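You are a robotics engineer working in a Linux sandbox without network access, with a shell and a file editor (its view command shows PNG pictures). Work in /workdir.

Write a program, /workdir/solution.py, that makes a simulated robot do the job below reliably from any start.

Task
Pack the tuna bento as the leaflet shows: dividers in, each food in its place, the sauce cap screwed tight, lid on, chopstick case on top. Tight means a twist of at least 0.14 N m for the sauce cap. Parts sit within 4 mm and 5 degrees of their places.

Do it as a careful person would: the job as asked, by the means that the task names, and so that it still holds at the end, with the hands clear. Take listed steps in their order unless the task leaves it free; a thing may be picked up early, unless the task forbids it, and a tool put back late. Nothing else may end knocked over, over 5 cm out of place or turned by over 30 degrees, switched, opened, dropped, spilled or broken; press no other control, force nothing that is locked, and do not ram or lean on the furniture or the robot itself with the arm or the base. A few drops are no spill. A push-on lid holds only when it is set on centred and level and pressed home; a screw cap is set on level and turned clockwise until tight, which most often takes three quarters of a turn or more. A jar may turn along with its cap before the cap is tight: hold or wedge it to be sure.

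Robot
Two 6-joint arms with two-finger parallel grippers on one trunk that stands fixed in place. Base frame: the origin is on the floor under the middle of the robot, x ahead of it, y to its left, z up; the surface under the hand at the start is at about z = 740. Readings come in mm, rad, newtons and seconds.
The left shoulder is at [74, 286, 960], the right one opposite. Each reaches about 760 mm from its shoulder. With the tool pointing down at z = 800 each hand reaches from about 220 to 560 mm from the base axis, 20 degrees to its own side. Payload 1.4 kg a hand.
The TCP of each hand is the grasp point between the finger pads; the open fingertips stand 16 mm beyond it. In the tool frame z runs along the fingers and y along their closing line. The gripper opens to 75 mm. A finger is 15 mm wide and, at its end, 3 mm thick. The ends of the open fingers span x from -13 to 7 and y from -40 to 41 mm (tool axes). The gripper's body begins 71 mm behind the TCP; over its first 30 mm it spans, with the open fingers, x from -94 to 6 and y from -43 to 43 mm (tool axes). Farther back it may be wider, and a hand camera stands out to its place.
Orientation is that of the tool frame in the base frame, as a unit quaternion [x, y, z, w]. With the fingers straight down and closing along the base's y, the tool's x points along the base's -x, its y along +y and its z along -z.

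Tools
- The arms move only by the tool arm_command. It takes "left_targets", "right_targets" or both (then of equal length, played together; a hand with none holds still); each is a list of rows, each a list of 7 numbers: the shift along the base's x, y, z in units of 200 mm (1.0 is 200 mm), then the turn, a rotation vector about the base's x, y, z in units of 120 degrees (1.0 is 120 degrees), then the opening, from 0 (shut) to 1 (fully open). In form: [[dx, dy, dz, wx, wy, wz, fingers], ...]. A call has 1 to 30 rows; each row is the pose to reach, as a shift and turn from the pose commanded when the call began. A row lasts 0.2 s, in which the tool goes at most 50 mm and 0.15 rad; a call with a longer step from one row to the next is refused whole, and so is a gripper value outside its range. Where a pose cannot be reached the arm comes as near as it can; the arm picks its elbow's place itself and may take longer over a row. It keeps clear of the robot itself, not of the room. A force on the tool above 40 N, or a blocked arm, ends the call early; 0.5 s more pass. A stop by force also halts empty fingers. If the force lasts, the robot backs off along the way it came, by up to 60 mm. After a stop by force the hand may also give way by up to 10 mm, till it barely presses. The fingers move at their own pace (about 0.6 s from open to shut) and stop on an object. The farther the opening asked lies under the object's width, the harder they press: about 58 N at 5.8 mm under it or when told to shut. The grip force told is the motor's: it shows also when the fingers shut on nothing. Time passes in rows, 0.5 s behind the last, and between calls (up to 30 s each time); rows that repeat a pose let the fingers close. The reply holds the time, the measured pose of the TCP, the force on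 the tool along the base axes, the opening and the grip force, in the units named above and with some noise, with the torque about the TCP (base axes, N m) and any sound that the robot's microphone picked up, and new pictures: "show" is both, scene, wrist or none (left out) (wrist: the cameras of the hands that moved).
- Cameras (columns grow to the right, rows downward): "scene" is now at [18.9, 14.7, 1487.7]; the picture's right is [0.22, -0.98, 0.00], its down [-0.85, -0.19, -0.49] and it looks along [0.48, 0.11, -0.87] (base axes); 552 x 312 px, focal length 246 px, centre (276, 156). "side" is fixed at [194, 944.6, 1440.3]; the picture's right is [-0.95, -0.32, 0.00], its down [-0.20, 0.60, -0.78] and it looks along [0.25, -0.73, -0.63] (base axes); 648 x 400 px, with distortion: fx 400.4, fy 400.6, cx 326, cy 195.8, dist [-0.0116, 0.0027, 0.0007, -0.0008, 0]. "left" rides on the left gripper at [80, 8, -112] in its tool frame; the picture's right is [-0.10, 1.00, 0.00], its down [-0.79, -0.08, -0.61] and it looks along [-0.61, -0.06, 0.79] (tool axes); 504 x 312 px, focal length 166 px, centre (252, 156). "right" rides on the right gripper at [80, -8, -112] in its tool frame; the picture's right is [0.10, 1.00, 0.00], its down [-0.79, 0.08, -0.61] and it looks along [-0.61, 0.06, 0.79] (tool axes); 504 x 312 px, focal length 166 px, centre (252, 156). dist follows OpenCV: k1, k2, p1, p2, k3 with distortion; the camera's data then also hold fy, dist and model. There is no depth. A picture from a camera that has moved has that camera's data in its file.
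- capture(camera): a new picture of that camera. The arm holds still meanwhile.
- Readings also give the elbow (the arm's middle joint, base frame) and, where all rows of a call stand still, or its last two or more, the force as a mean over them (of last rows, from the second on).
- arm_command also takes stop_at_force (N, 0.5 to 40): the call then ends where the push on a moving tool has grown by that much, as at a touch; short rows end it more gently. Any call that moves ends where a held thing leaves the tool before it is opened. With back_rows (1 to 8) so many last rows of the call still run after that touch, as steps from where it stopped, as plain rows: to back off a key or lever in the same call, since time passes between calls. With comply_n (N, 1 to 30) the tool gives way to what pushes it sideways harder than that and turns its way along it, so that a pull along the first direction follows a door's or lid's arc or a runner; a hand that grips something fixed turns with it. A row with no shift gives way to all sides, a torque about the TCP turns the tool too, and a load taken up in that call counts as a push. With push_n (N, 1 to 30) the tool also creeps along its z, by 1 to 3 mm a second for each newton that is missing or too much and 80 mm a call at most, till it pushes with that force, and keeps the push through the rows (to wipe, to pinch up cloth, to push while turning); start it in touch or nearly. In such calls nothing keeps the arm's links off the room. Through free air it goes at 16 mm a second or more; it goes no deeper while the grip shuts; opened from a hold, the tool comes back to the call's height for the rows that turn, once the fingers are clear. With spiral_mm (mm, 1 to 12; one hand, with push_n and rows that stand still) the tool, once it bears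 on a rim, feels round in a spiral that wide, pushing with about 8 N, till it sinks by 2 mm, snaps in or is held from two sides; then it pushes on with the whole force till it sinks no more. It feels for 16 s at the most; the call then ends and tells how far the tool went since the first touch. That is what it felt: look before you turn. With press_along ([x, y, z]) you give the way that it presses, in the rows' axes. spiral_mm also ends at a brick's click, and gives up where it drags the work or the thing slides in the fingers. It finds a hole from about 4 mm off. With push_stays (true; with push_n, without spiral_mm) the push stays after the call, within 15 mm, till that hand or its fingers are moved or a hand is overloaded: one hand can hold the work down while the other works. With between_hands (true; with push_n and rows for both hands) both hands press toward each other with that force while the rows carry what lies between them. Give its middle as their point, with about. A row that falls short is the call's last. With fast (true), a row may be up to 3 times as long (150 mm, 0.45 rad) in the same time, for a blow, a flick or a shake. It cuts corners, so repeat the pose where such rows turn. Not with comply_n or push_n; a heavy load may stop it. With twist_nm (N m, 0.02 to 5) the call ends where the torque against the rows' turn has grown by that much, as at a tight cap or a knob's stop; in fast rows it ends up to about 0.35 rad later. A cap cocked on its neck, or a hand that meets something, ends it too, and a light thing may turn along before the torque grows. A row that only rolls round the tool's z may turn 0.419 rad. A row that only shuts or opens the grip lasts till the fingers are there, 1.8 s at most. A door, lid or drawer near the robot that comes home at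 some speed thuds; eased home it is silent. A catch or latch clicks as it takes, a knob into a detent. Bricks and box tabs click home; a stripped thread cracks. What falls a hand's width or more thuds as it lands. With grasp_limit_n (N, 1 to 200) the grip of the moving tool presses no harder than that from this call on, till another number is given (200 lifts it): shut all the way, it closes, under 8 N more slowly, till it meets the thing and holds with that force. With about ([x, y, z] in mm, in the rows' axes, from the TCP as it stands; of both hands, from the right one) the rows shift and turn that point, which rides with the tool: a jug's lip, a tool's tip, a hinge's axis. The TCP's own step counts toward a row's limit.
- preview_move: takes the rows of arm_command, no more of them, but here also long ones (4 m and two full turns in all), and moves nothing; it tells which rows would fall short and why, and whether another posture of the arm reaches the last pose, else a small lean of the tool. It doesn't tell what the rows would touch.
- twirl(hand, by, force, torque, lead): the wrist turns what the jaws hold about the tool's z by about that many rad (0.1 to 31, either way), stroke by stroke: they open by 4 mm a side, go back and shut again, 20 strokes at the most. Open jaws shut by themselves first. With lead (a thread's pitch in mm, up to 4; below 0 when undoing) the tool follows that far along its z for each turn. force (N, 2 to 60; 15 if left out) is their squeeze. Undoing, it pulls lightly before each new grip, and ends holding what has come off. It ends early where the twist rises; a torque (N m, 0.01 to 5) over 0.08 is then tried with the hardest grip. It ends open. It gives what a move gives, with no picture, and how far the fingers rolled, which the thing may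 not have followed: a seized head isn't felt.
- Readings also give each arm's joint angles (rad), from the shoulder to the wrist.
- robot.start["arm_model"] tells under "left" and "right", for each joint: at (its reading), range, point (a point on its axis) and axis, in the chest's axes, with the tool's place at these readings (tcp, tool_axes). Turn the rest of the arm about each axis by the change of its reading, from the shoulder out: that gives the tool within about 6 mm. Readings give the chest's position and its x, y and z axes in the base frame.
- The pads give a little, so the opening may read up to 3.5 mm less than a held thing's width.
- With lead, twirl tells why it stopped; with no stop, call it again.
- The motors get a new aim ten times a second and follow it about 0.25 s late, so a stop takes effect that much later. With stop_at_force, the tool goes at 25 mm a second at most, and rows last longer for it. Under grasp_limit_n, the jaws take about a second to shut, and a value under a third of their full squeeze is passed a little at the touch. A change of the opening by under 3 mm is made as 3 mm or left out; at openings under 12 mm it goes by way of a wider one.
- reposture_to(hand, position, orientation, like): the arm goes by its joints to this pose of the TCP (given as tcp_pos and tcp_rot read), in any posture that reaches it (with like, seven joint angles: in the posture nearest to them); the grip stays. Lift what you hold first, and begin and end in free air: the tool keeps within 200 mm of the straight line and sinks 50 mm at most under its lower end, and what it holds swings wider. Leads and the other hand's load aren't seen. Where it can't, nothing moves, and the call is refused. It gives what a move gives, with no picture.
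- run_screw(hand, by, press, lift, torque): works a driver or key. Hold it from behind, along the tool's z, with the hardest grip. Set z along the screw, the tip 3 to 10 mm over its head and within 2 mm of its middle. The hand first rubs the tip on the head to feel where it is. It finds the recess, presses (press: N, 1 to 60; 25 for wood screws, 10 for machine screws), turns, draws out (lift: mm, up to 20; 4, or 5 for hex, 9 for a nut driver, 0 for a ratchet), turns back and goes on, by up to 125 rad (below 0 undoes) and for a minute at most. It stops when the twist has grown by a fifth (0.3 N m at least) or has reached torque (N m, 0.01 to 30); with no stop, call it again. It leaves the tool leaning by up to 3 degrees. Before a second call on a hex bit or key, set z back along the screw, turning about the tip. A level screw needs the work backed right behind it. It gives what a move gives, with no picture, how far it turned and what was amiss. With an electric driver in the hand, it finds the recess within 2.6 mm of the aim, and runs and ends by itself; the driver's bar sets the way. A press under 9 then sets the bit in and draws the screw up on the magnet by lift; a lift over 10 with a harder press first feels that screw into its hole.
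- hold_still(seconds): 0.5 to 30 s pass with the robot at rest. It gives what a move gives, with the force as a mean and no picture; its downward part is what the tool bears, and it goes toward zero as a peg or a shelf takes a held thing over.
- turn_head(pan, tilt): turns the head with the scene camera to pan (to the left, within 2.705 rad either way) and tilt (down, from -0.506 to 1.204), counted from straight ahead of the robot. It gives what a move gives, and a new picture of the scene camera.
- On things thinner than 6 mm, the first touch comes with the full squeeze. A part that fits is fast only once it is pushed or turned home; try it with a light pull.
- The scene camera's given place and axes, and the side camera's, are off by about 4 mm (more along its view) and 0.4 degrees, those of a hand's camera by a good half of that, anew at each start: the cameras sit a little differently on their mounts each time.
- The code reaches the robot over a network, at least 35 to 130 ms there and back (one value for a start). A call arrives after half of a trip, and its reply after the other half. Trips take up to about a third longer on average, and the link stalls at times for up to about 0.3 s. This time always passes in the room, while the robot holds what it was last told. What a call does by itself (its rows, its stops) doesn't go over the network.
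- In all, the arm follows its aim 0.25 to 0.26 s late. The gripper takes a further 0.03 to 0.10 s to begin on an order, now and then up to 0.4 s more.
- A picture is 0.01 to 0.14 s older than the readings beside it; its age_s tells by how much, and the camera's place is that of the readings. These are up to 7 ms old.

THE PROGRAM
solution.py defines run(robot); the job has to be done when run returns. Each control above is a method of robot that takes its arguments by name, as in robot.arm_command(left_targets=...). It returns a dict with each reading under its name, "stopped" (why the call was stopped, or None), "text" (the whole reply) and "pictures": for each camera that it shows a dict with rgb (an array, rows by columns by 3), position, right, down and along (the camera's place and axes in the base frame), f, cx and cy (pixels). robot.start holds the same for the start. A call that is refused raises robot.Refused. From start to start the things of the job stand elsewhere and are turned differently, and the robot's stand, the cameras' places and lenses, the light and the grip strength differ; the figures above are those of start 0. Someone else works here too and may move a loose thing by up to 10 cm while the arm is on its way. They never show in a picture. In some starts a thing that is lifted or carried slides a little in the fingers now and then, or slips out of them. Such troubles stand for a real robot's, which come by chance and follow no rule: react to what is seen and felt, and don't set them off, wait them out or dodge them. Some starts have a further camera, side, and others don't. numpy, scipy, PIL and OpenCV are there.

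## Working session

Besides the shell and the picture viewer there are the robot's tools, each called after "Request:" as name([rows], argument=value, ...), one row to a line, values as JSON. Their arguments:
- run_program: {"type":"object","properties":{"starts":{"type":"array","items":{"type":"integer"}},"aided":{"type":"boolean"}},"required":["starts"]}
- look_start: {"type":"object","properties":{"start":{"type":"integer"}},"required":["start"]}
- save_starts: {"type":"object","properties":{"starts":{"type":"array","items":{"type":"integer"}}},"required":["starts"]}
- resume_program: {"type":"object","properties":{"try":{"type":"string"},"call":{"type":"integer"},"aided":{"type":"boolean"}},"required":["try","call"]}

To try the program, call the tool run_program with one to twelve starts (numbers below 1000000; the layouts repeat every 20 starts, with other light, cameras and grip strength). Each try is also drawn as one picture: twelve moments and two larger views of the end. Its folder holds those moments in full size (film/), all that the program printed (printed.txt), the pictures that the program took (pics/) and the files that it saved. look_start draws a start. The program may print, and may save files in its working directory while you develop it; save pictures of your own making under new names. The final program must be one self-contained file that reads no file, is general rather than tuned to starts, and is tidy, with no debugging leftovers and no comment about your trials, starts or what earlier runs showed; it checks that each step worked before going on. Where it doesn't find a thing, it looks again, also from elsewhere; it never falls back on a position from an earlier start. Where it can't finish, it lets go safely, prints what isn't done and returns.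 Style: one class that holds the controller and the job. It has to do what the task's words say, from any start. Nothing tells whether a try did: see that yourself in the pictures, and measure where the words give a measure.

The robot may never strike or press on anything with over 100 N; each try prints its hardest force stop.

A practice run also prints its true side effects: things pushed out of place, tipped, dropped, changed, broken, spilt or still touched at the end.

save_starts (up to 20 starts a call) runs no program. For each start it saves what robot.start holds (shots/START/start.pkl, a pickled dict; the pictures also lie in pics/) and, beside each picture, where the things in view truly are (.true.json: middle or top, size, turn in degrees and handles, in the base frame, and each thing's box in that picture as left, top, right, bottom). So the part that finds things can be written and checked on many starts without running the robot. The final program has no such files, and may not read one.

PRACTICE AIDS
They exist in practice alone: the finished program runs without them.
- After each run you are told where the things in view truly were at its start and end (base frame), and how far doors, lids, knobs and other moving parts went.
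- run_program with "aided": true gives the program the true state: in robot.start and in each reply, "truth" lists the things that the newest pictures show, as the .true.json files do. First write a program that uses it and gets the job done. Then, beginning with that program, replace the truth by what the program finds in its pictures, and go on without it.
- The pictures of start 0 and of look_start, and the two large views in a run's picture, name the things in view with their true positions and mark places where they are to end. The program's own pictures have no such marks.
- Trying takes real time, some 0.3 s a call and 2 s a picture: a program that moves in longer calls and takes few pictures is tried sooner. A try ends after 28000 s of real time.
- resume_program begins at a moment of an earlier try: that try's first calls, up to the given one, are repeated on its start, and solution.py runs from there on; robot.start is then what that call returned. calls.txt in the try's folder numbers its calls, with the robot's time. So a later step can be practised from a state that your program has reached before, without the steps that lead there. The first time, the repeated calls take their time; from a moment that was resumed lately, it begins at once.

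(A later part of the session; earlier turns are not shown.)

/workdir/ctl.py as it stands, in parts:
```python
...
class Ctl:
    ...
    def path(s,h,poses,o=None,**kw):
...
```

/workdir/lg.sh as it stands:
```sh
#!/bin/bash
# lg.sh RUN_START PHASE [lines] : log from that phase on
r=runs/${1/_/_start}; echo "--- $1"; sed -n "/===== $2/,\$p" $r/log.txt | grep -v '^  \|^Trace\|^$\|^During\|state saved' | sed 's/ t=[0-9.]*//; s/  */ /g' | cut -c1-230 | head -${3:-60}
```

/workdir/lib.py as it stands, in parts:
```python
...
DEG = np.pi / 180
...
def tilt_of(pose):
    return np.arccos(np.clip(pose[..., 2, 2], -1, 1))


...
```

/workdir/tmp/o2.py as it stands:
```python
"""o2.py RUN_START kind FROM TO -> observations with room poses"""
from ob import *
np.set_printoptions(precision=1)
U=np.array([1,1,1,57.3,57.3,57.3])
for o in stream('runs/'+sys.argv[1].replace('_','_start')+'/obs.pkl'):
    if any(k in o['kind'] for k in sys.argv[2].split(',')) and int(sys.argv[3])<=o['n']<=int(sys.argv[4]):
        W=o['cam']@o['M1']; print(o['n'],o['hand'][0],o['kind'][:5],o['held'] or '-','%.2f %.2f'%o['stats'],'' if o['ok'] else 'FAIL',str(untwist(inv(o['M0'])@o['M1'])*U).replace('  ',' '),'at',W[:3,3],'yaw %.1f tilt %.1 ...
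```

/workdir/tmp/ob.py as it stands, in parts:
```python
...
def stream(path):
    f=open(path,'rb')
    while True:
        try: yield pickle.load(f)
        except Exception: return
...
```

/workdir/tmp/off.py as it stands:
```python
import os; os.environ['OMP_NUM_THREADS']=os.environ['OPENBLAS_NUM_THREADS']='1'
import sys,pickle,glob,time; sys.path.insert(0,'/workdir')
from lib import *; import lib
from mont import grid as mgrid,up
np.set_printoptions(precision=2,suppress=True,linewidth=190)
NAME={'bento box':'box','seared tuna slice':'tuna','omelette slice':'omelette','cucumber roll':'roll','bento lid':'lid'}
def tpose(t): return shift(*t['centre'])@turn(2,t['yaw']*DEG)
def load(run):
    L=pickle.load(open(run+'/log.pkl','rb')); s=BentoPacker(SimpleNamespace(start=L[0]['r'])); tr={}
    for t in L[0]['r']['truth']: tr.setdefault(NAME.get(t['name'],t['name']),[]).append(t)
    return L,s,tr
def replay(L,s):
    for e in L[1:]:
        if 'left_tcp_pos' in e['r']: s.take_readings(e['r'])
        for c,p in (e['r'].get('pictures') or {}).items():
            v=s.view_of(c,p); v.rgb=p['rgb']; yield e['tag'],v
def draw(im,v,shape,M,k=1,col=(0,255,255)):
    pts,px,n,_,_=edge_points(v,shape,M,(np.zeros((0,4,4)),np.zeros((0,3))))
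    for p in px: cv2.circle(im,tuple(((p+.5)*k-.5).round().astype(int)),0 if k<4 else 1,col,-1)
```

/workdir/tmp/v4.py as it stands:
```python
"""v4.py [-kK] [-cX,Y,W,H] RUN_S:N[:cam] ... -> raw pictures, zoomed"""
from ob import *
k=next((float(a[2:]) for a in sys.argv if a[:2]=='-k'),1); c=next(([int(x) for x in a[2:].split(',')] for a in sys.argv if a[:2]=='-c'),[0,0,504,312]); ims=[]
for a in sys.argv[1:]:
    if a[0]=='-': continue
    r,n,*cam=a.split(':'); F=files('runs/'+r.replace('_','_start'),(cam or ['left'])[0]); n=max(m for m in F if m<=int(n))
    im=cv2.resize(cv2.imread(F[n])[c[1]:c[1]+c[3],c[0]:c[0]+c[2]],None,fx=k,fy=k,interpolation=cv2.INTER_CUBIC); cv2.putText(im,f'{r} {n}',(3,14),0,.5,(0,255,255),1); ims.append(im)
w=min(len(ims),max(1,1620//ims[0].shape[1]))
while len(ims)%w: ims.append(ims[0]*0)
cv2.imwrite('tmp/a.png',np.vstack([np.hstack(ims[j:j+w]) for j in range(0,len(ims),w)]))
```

View /workdir/tmp/a.png

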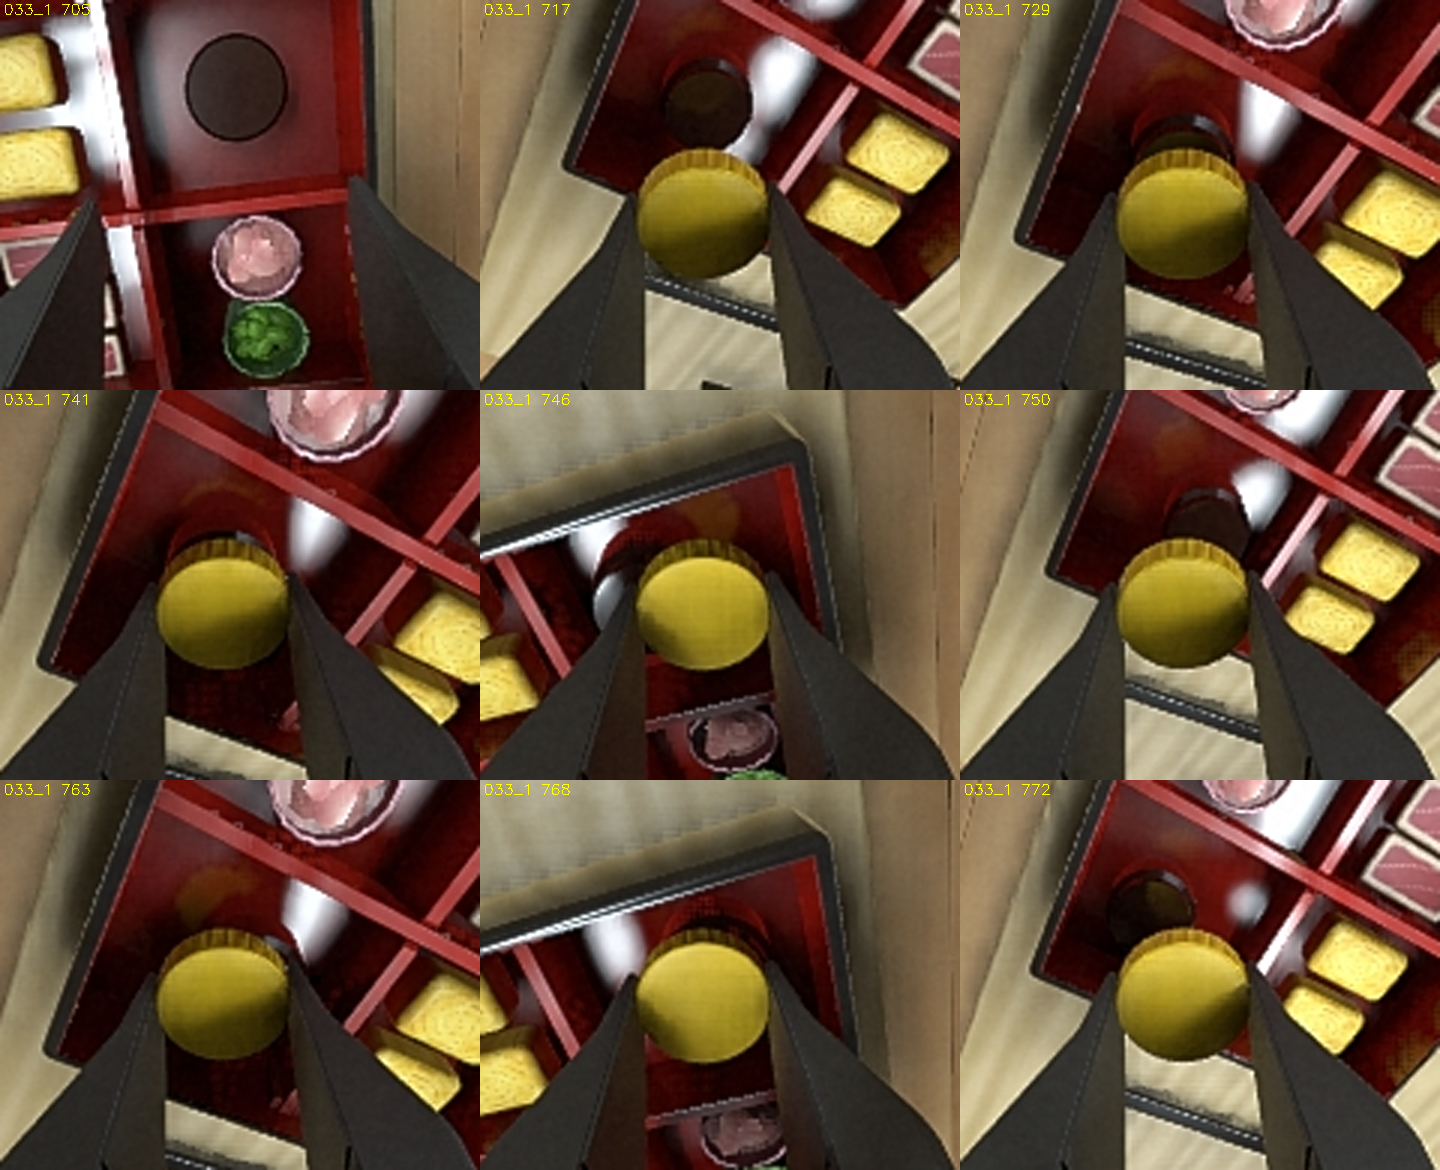

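```bash
cd /workdir && cat > tmp/k1.py <<'E'
"""first strokes of the cap in all runs"""
from ob import *
np.set_printoptions(precision=1)
for run in sorted(glob.glob('runs/03[0-9]_*')+glob.glob('runs/02[5-9]_*')):
    if not os.path.exists(run+'/log.txt') or '===== cap' not in open(run+'/log.txt').read(): continue
    O=[o for o in stream(run+'/obs.pkl') if o['kind'] in('cap','pot') and o['ok']]; C=[c for c in stream(run+'/calls.pkl') if c[1]=='arm_command']
    caps=[o for o in O if o['kind']=='cap' and o['held']=='left']
    for i,c in enumerate(C[1:-1],1):
        n,_,kw,r=c; nx=C[i+1]
        if not(len(nx[2].get('left_targets',[]))>=20 and r['left_joint angles'][6]-nx[3]['left_joint angles'][6]>1.5 and 36<r['left_width']<39.5 and r['left_ft_force'][2]>4 and 'twist_nm' not in nx[2]): continue
        b=[o for o in caps if o['n']<n]; a=[o for o in caps if o['n']>n]
        if not b or not a or n-b[-1]['n']>2: continue
        b,a=b[-1],a[0]; W=b['cam']@b['M1']; A=a['cam']@a['M1']; pot=[o for o in O if o['kind']=='pot' and o['n']<n][-1]; P=pot['cam']@pot['M1']
        r0=[x for x in C if x[0]<b['n']][-1][3]; d=np.array(r['left_tcp_pos'])-r0['left_tcp_pos']; e=np.array(nx[3]['left_tcp_pos'])-r0['left_tcp_pos']
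        print(run[5:],n,'pot@',pot['n'],'before',(W-P)[:2,3],'z %.1f tilt %.1f'%(W[2,3],tilt_of(W)/DEG),'pressed',(W-P)[:2,3]+d[:2],'z %.1f F %.0f'%(W[2,3]+d[2],r['left_ft_force'][2]),'after',(A-P)[:2,3],'z %.1f'%A[2,3])
E
python tmp/k1.py
```

```text
029_start12 227 pot@ 209 before [ 1.1 -0.7] z 800.1 tilt 0.7 pressed [3.2 1.1] z 793.1 F 19 after [12.8  1.1] z 795.3
029_start16 323 pot@ 248 before [-0.4  0.2] z 796.0 tilt 0.7 pressed [ 1.8 -2.8] z 791.4 F 22 after [-0.5 -0.6] z 788.6
029_start18 222 pot@ 186 before [-0.   1.2] z 799.8 tilt 1.0 pressed [-2.  -0.8] z 789.4 F 18 after [-1.6 -1.9] z 794.4
031_start0 1128 pot@ 1076 before [ 0.3 -0.5] z 797.5 tilt 0.7 pressed [ 0.4 -1.2] z 792.6 F 9 after [-2.1 -1.5] z 792.0
031_start1 857 pot@ 823 before [-0.3 -3.5] z 798.1 tilt 1.0 pressed [ 0.5 -0.7] z 792.6 F 8 after [ 1.5 -1.9] z 795.5
031_start3 1345 pot@ 1261 before [0.3 1.2] z 798.5 tilt 2.1 pressed [2.3 1.4] z 791.1 F 11 after [2.8 0.5] z 791.3
032_start0 994 pot@ 942 before [0.2 1.2] z 798.6 tilt 1.5 pressed [0.8 0.6] z 791.2 F 11 after [-0.9  3.4] z 792.2
032_start1 743 pot@ 716 before [0.2 0.1] z 797.6 tilt 0.7 pressed [0.  0.2] z 791.9 F 9 after [1.7 3.3] z 793.2
032_start1 764 pot@ 716 before [0.3 0.6] z 796.9 tilt 0.9 pressed [ 0.4 -0.1] z 790.6 F 9 after [0.9 3.3] z 792.6
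032_start4 977 pot@ 902 before [0.2 0.9] z 799.2 tilt 1.7 pressed [ 2.  -0.3] z 790.6 F 12 after [-2.7  2.2] z 791.7
032_start5 932 pot@ 910 before [0.9 0.1] z 797.7 tilt 1.6 pressed [ 4.2 -1. ] z 793.2 F 13 after [ 0.8 -0.1] z 793.5
032_start5 947 pot@ 910 before [-0.5  1.3] z 797.5 tilt 1.3 pressed [1.3 1.4] z 790.9 F 10 after [ 1.5 -0.4] z 791.4
033_start1 742 pot@ 705 before [0.8 0.1] z 796.9 tilt 0.8 pressed [ 1.8 -1.7] z 794.1 F 12 after [7.4 2.3] z 796.3
033_start1 764 pot@ 705 before [1.1 0.3] z 798.3 tilt 1.8 pressed [2.4 0.3] z 793.4 F 10 after [2.9 3.1] z 794.9
033_start1 787 pot@ 705 before [ 0.8 -0.4] z 797.8 tilt 1.3 pressed [ 1.9 -0.5] z 793.8 F 12 after [1.9 0.3] z 795.1
033_start1 808 pot@ 705 before [-0.6 -0.1] z 796.7 tilt 1.4 pressed [ 0.4 -1.4] z 793.4 F 12 after [3.6 0.3] z 793.6
033_start1 828 pot@ 705 before [0.9 0.6] z 796.7 tilt 0.7 pressed [0.7 2.5] z 791.7 F 9 after [5.6 1.5] z 792.9
033_start1 855 pot@ 705 before [0.8 0.3] z 797.5 tilt 1.7 pressed [-0.4  0.1] z 788.8 F 10 after [2.7 4.2] z 796.8
033_start10 1005 pot@ 931 before [1.2 0.9] z 797.5 tilt 0.9 pressed [ 4.1 -1.7] z 792.6 F 14 after [4.6 0.1] z 792.6
033_start2 942 pot@ 894 before [0.2 0.7] z 799.3 tilt 1.3 pressed [2.  3.3] z 790.5 F 10 after [0.4 0.8] z 792.7
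033_start3 1147 pot@ 1086 before [-0.1  0.8] z 798.5 tilt 2.3 pressed [0.8 1. ] z 789.7 F 10 after [-0.4  0.7] z 790.5
033_start7 940 pot@ 911 before [-0.  -0.2] z 799.4 tilt 1.0 pressed [ 1.7 -0.7] z 794.4 F 11 after [5.1 2.1] z 795.7
033_start7 964 pot@ 911 before [1.  0.7] z 797.7 tilt 1.1 pressed [3.7 0.6] z 794.9 F 8 after [ 2.4 -0.1] z 796.0
033_start7 989 pot@ 911 before [0.3 0.6] z 799.0 tilt 0.7 pressed [ 2.3 -1.6] z 796.0 F 10 after [5.5 3.9] z 798.0
033_start7 1009 pot@ 911 before [ 0.3 -0.2] z 798.0 tilt 0.9 pressed [ 2.8 -0.4] z 796.5 F 11 after [10.4 -0.3] z 799.2
033_start7 1032 pot@ 911 before [ 0.9 -0.9] z 798.1 tilt 0.8 pressed [ 2.5 -0.9] z 796.7 F 9 after [5.4 3.2] z 798.6
033_start8 1074 pot@ 1042 before [0.1 0.3] z 798.1 tilt 1.6 pressed [ 3.4 -2. ] z 791.4 F 8 after [ 0.7 -0.9] z 792.8
033_start9 959 pot@ 905 before [ 0.4 -0.2] z 798.2 tilt 0.4 pressed [1.6 0.2] z 795.1 F 8 after [-0.5  1.2] z 796.0
033_start9 979 pot@ 905 before [-0.1  0.1] z 797.7 tilt 0.5 pressed [ 1.4 -0.4] z 791.7 F 6 after [-1.3  0.4] z 792.6
033_start9 1021 pot@ 905 before [ 0.1 -0.4] z 799.5 tilt 1.6 pressed [-1.7 -0.7] z 791.9 F 10 after [-0.6  3. ] z 798.5
033_start9 1048 pot@ 905 before [-0.2 -0.4] z 799.4 tilt 1.9 pressed [ 0.4 -0.3] z 794.6 F 12 after [0.6 1.9] z 798.8
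033_start9 1077 pot@ 905 before [0.4 0.7] z 799.2 tilt 0.8 pressed [1.3 0.8] z 796.1 F 9 after [1.4 1.6] z 799.6
033_start9 1097 pot@ 905 before [-0.8  0.5] z 798.3 tilt 1.2 pressed [-0.2  0. ] z 797.1 F 8 after [2.5 2.6] z 798.8
```

```bash
cd /workdir && cat src/20_class.py; sed -n 1,140p src/30_plan.py | grep -n "def slide" -A28
```

```text
# ---------------------------------------------------------------- the controller and the job

KINDS = (['box', 'lid', 'case', 'long divider'] + ['short divider'] * 2 + ['tuna'] * 3 + ['omelette'] * 2
         + ['rice ball'] * 2 + ['ginger cup', 'bean cup'] + ['roll'] * 2 + ['pot', 'cap'])
PARKED = {'left': np.array([1.25, -0.15, 1.5, 1.4, 0, 0]), 'right': np.array([-0.15, -0.4, 1.3, 1.4, 0, 0])}
JOINT_LEVER = np.array([400, 450, 450, 250, 180, 120])
# How far a joint may jump as it breaks loose, backward and forward.
JOINT_JOLT = np.array([[2, 9, 5, 4, 2.5, 2.5], [2, 5, 5, 4, 2.5, 2.5]]) / 1e3
JOINT_CHOICES = np.c_[tuple(grid(*[[0, 1]] * 6))][1:]


class BentoPacker:
    def __init__(self, robot):
        self.robot = robot
        self.rng = np.random.default_rng(0)
        self.arms = {hand: SimpleNamespace(q=None, goal=None, command=None, slack=np.zeros(6), errors=ERROR_MEAN.copy(),
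                                           width=75.0, squeeze=0, opening=75.0, margin=45, hold=0, sliding=None, lifted=None,
                                           gaps=[], rows=np.arange(36) + 36 * k)
                     for k, hand in enumerate(SIDE)}
        self.things = [SimpleNamespace(number=k, kind=kind, shape=SHAPES[kind], pose=None, holder=None, origin=None,
                                       place=None, seated=False, doubtful=False, tumbled=False, ambiguous=False,
                                       heading=np.zeros(3), shunned=[], tries=0, rows=np.arange(6) + 72 + 6 * k)
                       for k, kind in enumerate(KINDS)]
        self.box, self.lid, self.case, *self.dividers = self.things[:6]
        self.pot, self.cap = self.things[-2:]
        self.cov = np.diag(np.r_[ERROR_SPREAD, ERROR_SPREAD, np.zeros(6 * len(KINDS))]**2)
        self.gains, self.fixtures, self.floors, self.board, self.leaflet = {}, [], [], None, None
        self.front, self.examined, self.packed, self.tight, self.box_cost = np.eye(4), None, [], False, np.inf
        self.take_readings(robot.start)

    # ------------------------------------------------------------ moving the arms

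    def take_readings(self, reply):
        for hand, arm in self.arms.items():
            angles, side = reply[hand + '_joint angles'], SIDE[hand]
            tool = forward(hand, [-side * angles[0], angles[1], angles[3], angles[4],
                                  side * (angles[5] - np.pi / 2), side * angles[6]])
            tool[:3, 3] = reply[hand + '_tcp_pos']
            self.joints_moved(arm, inverse(hand, tool))
            arm.width, arm.squeeze = reply[hand + '_width'], reply[hand + '_grip_force']
        return reply

    def joints_moved(self, arm, q):
        """Follows the joints' play; the wandering part of the errors is forgotten with the way covered."""
        if arm.q is not None:
            moved = np.sign(q - arm.q) * np.maximum(abs(q - arm.q) - 0.0015, 0)
            arm.slack = np.clip(arm.slack + moved / 0.003, -1, 1)
            kept, rows = np.exp(-norm(moved) / 0.6 - 0.2 * np.minimum(abs(moved) / 0.01, 1)), arm.rows[WANDER]
            arm.errors[WANDER] *= kept
            self.cov[rows] *= kept[:, None]
            self.cov[:, rows] *= kept
            self.cov[rows, rows] += (1 - kept**2) * ERROR_SPREAD[WANDER]**2
        arm.q = q
        if arm.command is None:
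            arm.goal = q

    def tool(self, hand):
        arm = self.arms[hand]
        return true_tool(hand, arm.q, arm.slack, arm.errors)

    def joints_for(self, hand, tools):
        """The readings at which the tool truly has these poses, coming from where the arm is."""
        arm, q = self.arms[hand], inverse(hand, tools)
        for _ in range(3):
            slack = np.clip(arm.slack + (q - arm.q) / 0.006, -1, 1)
            q = inverse(hand, forward(hand, q) @ inv(true_tool(hand, q, slack, arm.errors)) @ tools)
        return q

    def regain_command(self, hand):
        """Rows count from the commanded pose, which is unknown at the start and after a stop: set it anew."""
        arm = self.arms[hand]
        q = np.clip(arm.q, JOINT_LOW, JOINT_HIGH)
        tool = forward(hand, q - JOINT_SINK)
        arm.command, arm.goal = q, q
        try:
            self.take_readings(self.robot.reposture_to(hand=hand, position=tool[:3, 3].tolist(),
                                                       orientation=Rotation.from_matrix(tool[:3, :3]).as_quat().tolist()))
        except self.robot.Refused:
            arm.command = arm.q + JOINT_SINK

    def play(self, hand, commands, opening=None, **options):
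        """Runs the arm through these joint commands; returns the last reply, or None if it was stopped."""
        arm = self.arms[hand]
        if arm.command is None:
            self.regain_command(hand)
        arm.opening = arm.opening if opening is None else float(np.clip(opening, 0, 75))
        dense = [arm.command]
        for q in commands:
            step = untwist(inv(forward(hand, dense[-1])) @ forward(hand, q))
            count = int(max(norm(step[:3]) / 44, norm(step[3:]) / 0.135, abs(q - dense[-1]).max() / 0.15)) + 1
            dense += list(np.linspace(dense[-1], q, count + 1)[1:])
        for first in range(1, len(dense), 30):
            start, tools = (forward(hand, q - JOINT_SINK) for q in (arm.command, dense[first:first + 30]))
            rows = np.c_[(tools - start)[:, :3, 3] / 200, untwist(tools @ inv(start))[:, 3:] / (120 * DEG),
                         np.full(len(tools), arm.opening / 75)]
            reply = self.take_readings(self.robot.arm_command(**{hand + '_targets': rows.tolist()}, **options))
            arm.command = dense[first + len(tools) - 1]
            if reply['stopped'] or 'push_n' in options or any('out of reach' in key for key in reply):
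                for each in self.arms.values():
                    each.command, each.goal = None, each.q
                reply = None
                break
        self.check_hold(hand)
        return reply

    def check_hold(self, hand):
        arm, thing = self.arms[hand], self.held(hand)
        if thing is not None and arm.width < arm.hold:
            pose = self.where(thing)
            self.assume(thing, shift(z=BOARD_Z + thing.shape.half[2] - pose[2, 3]) @ pose, np.eye(6))
            thing.doubtful = thing.tumbled = True
            raise RuntimeError(f'the {thing.kind} slipped out of the fingers')

    def follow(self, hand, path, opening=None, rest=2, **options):
        """Follows a path of readings, each joint led by as much as friction holds it back."""
        arm = self.arms[hand]
        if arm.command is None:
            self.regain_command(hand)
        path = np.vstack([arm.goal, path])
        lag = friction_lag(hand, path)
        lead, commands = np.clip((arm.command - arm.goal) / lag[0], -1, 1), []
        for k in range(1, len(path)):
            lead = np.clip(lead + (path[k] - path[k - 1]) / 0.004, -1, 1)
            commands.append(path[k] + lead * lag[k])
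        arm.goal = path[-1]
        return self.play(hand, commands + commands[-1:] * rest, opening, **options)

    def sweep(self, hand, way, pace):
        """A path by the joints through these angles, which slows down towards each of them."""
        path = [self.arms[hand].goal]
        for goal in way:
            start = path[-1]
            step = untwist(inv(forward(hand, start)) @ forward(hand, goal))
            count = max(norm(step[:3]) / 34, norm(step[3:]) / 0.11, abs(goal - start).max() / 0.11) / pace
            if count > 0.05:
                share = np.r_[np.linspace(0, 1 - 0.4 / max(count, 1), int(count) + 2)[1:], 1]
                path += list(start + share[:, None] * (goal - start))
        return path[1:] + path[-1:]

    def miss(self, hand, target):
        return untwist(inv(self.tool(hand)) @ target)

    def settle(self, hand, target, tolerance, tries=6):
        """Works the tool up to this pose against the joints' friction, moving as few joints as will do."""
        arm, tolerance = self.arms[hand], np.array(tolerance)
        for _ in range(tries):
            miss = self.miss(hand, target) / tolerance
            if arm.command is None or abs(miss).max() < 1:
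                break
            slopes = (untwist(inv(forward(hand, arm.q)) @ forward(hand, arm.q + 1e-5 * np.eye(6))) / tolerance).T * 1e5
            some = slopes * JOINT_CHOICES[:, None]
            ways = np.linalg.solve(np.swapaxes(some, 1, 2) @ some + 400 * np.eye(6), (miss @ some)[..., None])[..., 0]
            jolt = (JOINT_CHOICES * (norm(slopes, axis=0) * JOINT_JOLT[(ways > 0) * 1, np.arange(6)])**2).sum(1)
            way = ways[np.argmin(((ways @ slopes.T - miss)**2).sum(1) + 0.4 * jolt)]
            sign = np.sign(way)
            lag = friction_lag(hand, arm.q)
            lead = np.clip(sign * (arm.command - arm.q) + np.maximum(0.002, 0.6 * abs(way)),
                           lag + arm.errors[12:18] * (1 - sign * arm.slack) + abs(way), 1.4 * lag + 0.012 + abs(way))
            self.play(hand, [np.where(sign, arm.q + sign * lead, arm.command)] * 3)
        self.relax(hand)

    def relax(self, hand):
        """Takes the strain off joints that stick far behind their command, lest they jump later."""
        arm = self.arms[hand]
        lag = friction_lag(hand, arm.q)
        if arm.command is not None and (abs(arm.command - arm.q) > 1.15 * lag).any():
            self.play(hand, [np.clip(arm.command, arm.q - 0.7 * lag, arm.q + 0.7 * lag)])
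        arm.goal = arm.q

75:    def slide(self, hand, tool, speed=60, rest=2, **options):
76-        """Moves the tool straight to this pose, at about so many mm a second."""
77-        arm = self.arms[hand]
78-        if arm.command is None:
79-            self.regain_command(hand)
80-        path = self.joints_for(hand, straight(true_tool(hand, arm.goal, arm.slack, arm.errors), tool, speed / 5))
81-        if joint_margin(path[-1]) < -0.01:
82-            return None
83-        return self.follow(hand, np.clip(path, JOINT_LOW, JOINT_HIGH), rest=rest, **options)
84-
85-    def park(self, hand):
86-        if abs(self.arms[hand].q - PARKED[hand]).max() > 0.1:
87-            self.travel(hand, PARKED[hand], 75)
88-
89-    def use(self, hand):
90-        """Gets the other arm out of this one's way."""
91-        for other in SIDE:
92-            if other != hand:
93-                self.park(other)
94-
95-    # ------------------------------------------------------------ choosing views
96-
97-    def outlooks(self, hand, points, heights, count=9000):
98-        """Random poses in reach near these points, and which points each one's camera sees beside the fingers."""
99-        draw = lambda low, high: self.rng.uniform(low, high, count)
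100-        x, y, _ = points[self.rng.integers(len(points), size=count)].T
101-        reach = heights[1] - BOARD_Z
102-        tools = (shift(x + draw(-reach - 60, reach / 2), y + draw(-reach - 60, reach + 60), draw(*heights))
103-                 @ turn(2, draw(-np.pi, np.pi)) @ turn(0, draw(-0.4, 0.4)) @ turn(1, draw(-0.7, 0.5)) @ FLIP)
```

```bash
cd /workdir && python tmp/o2.py 033_9 cap,pot 900 1101 | awk '{print $1,$3,$4,$5,$6,$0}' | sed -E 's/ [0-9]+ l .*\] at/ at/' | tr '\n' ';' | cut -c1-4000; echo; ./lg.sh 033_8 cap 40 | cut -c1-200; python tmp/v4.py -k2.4 -c180,70,160,130 033_9:947 033_9:958 033_9:963 033_9:967 033_9:983 033_9:994 033_9:998 033_9:1025 033_7:944 033_7:948 033_7:972 033_7:997
```

```text
905 pot box 0.89 0.77 at [533.6 381.2 774.6] yaw 149.6 tilt 0.6;908 cap - 1.00 1.00 908 r cap - 1.00 1.00  [-0.1 0.2 -0.  0.  0.2 0. ] at [ 336.7 -282.8  753.7] yaw -0.1 tilt 26.0;910 cap - 1.00 1.00 910 r cap - 1.00 1.00  [-0.2 -0.2 0.1 0. -0.7 -0. ] at [ 336.8 -282.9  753.8] yaw -0.1 tilt 26.8;913 cap - 1.00 1.00 913 r cap - 1.00 1.00  [ 0.1 -0.1 0.1 -0.1 -0.6 0. ] at [ 336.8 -282.9  753.9] yaw -0.1 tilt 27.4;915 cap - 1.00 0.91 915 r cap - 1.00 0.91  [-0.2 0.4 0.1 -0.1 -0.2 0.1] at [ 336.7 -282.9  753.9] yaw -0.1 tilt 27.6;919 cap - 1.00 0.84 919 r cap - 1.00 0.84  [-0.2 0.  0.1 -0.1 -0.3 0. ] at [ 336.7 -282.9  754. ] yaw -0.1 tilt 28.0;922 cap right 0.97 1.00 922 r cap right 0.97 1.00  [-0.3 -0. -0.1 -0.1 0.3 -0. ] at [ 331.  -272.3  807.7] yaw -0.1 tilt 27.3;925 cap right 0.99 0.99 925 r cap right 0.99 0.99  [ 0.  0.2 -0.2 0.3 -0.2 -0. ] at [365.7  14.5 808.9] yaw 110.0 tilt 0.6;931 cap - 1.00 1.00 931 r cap - 1.00 1.00  [ 1.5 0.5 0.  0.1 -0.1 0. ] at [366.7  16.2 754.8] yaw 110.0 tilt 0.1;934 cap - 1.00 1.00 at [367.5  16.1 754.9] yaw 110.0 tilt 0.1;936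 cap - 0.99 0.99 at [367.6  16.4 754.9] yaw 110.0 tilt 0.2;940 cap - 0.99 0.94 at [367.6  16.3 754.9] yaw 110.0 tilt 0.4;942 cap - 0.99 1.00 at [367.6  16.2 754.9] yaw 110.0 tilt 0.5;945 cap left 0.95 0.99 at [366.6  15.7 810.2] yaw 110.0 tilt 0.6;948 cap left 0.86 0.96 at [533.5 381.7 856.6] yaw -115.7 tilt 0.5;950 cap left 0.87 0.99 at [534.9 382.5 815. ] yaw -115.5 tilt 0.8;953 cap left 0.87 0.94 at [534.9 381.1 814.5] yaw -115.5 tilt 0.9;954 cap left 0.86 0.99 at [534.9 381.1 814.4] yaw -115.5 tilt 1.2;958 cap left 0.87 0.96 at [534.  381.  798.2] yaw -115.8 tilt 0.4;963 cap left 0.94 0.83 at [533.1 382.4 796. ] yaw 21.6 tilt 0.3;967 cap left 0.88 0.96 at [534.9 380.8 853.8] yaw -115.7 tilt 0.7;969 cap left 0.88 0.94 at [533.9 381.  814.9] yaw -115.5 tilt 0.9;970 cap left 0.83 1.00 at [533.8 381.  814.8] yaw -115.5 tilt 1.3;975 cap left 0.86 0.90 at [533.5 381.3 796.9] yaw -115.6 tilt 1.0;978 cap left 0.87 0.89 at [533.5 381.3 797.7] yaw -115.6 tilt 0.5;983 cap left 0.94 0.81 at [532.3 381.6 792.6] yaw 21.9 tilt 0.5;994 cap left 0.96 0.84 at [531.9 383.6 797.8] yaw 16.1 tilt 3.2;999 cap left 0.91 0.90 at [534.2 377.5 856.7] yaw -115.8 tilt 5.4;1001 cap left 0.87 0.89 at [533.9 383.3 814.1] yaw -115.3 tilt 2.1;1003 cap left 0.87 0.91 at [533.5 381.5 814.1] yaw -115.9 tilt 2.3;1007 cap left 0.91 0.93 at [533.6 380.6 814.1] yaw -115.8 tilt 2.1;1015 cap left 0.88 0.90 at [533.5 381.2 814. ] yaw -115.4 tilt 2.4;1016 cap left 0.89 0.90 at [533.4 381.3 813.9] yaw -115.3 tilt 3.0;1020 cap left 0.87 0.83 at [533.6 380.8 799.5] yaw -115.8 tilt 1.6;1025 cap left 0.92 0.84 at [533.  384.2 798.5] yaw 21.8 tilt 0.9;1029 cap left 0.88 0.96 at [535.2 379.8 854.3] yaw -115.5 tilt 2.4;1031 cap left 0.83 0.86 at [531.4 382.2 810.9] yaw -115.5 tilt 2.2;1034 cap left 0.88 0.89 at [533.5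 381.8 811.9] yaw -115.9 tilt 1.6;1035 cap left 0.86 0.89 at [533.4 381.9 811.7] yaw -115.9 tilt 2.4;1039 cap left 0.84 0.87 at [534.  381.6 800.2] yaw -115.4 tilt 1.5;1043 cap left 0.86 0.87 at [533.3 382.6 798.9] yaw -115.5 tilt 2.0;1047 cap left 0.86 0.90 at [533.4 380.8 799.4] yaw -115.9 tilt 1.9;1052 cap left 0.86 0.87 at [534.2 383.1 798.8] yaw 15.9 tilt 1.2;1057 cap left 0.88 0.97 at [534.5 379.8 854.7] yaw -115.6 tilt 2.0;1059 cap left 0.87 0.89 at [532.9 383.  814. ] yaw -115.4 tilt 1.6;1063 cap left 0.84 0.90 at [533.4 380.6 813.5] yaw -115.5 tilt 2.0;1066 cap left 0.85 0.89 at [533.3 380.5 813.9] yaw -115.6 tilt 1.9;1070 cap left 0.84 0.90 at [532.6 382.  814.5] yaw -115.9 tilt 1.8;1071 cap left 0.83 0.89 at [532.6 382.  814.4] yaw -115.9 tilt 2.2;1076 cap left 0.85 0.89 at [534.  381.9 799.2] yaw -115.4 tilt 0.8;1081 cap left 0.85 0.90 at [535.  382.8 799.6] yaw 16.0 tilt 1.0;1086 cap left 0.85 0.93 at [534.2 381.2 853.9] yaw -115.7 tilt 1.7;1088 cap left 0.83 0.86 at [531.7 383.4 812.4] yaw -115.6 tilt 1.8;1091 cap left 0.85 0.81 at [533.8 382.6 812.9] yaw -115.8 tilt 1.2;1092 cap left 0.81 0.8

--- 033_8
[1042] ===== cap
[1042] PICK cap left [ 357.7 -178.7 755.2] tilt 0 tool tilt 16 askew 0 open 59/39 cost 2.3/4.9 -> [452.4 317.7 793.6] yaw 45 tilt 1
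[1051] grasp miss [1.1 0.1 0.9 0.1 0.1 0.1] width 37.8 force 42.0
cap: the cap slipped out of the fingers
[1084] setback 1
[1087] see case FAILED 0.54 0.61
[1089] look for cap [452.9 316.9 754.8] 30 from 1085 ok 1.47 1.47 1.29 tilt 0
cap: no hand can take the cap
[1089] setback 2
[1093] look for cap [462.7 336.4 765.2] 30 from 1089 ok 1.30 1.20 0.84 tilt 10
cap: no hand can take the cap
[1093] setback 3
[1097] look for cap [465.5 339.2 771.5] 30 from 1093 FAILED 
[1099] see case FAILED 0.45 0.90
[1103] see cap box FAILED 0.39 0.00
[1103] see cap box FAILED 0.39 0.00
[1103] see cap box FAILED 0.38 0.00
[1103] look for cap [465.5 339.2 771.5] 140 from 1097 ok 1.54 1.51 1.37 tilt 14
[1107] look for cap [464.3 336.6 774.3] 30 from 1103 FAILED 
[1107] table views
[1128] table views
[1156] look for cap [466.3 342.9 764.9] 30 from 1151 ok 1.34 1.33 1.19 tilt 0
cap: no hand can take the cap
[1156] setback 4
[1161] look for cap [464.8 338.3 765.6] 30 from 1157 FAILED 
[1167] see cap box FAILED -0.15 0.00
[1167] see cap box FAILED 0.13 0.00
[1167] see cap box FAILED -0.09 0.00
[1167] see cap box FAILED 0.66 0.00
[1167] see cap box FAILED -0.03 0.00
[1167] see cap box FAILED 0.87 0.54
[1167] look for cap [464.8 338.3 765.6] 140 from 1161 FAILED 0.57 0.53 0.00 tilt 0
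[1167] table views
[1193] look for cap [461.2 345.2 764.8] 30 from 1188 FAILED 
[1193] table views
[1220] look for cap [464.5 346.9 765. ] 30 from 1215 FAILED 
cap: the cap is not to be found
[1220] setback 5
[1221] table views
[1242] table views
```

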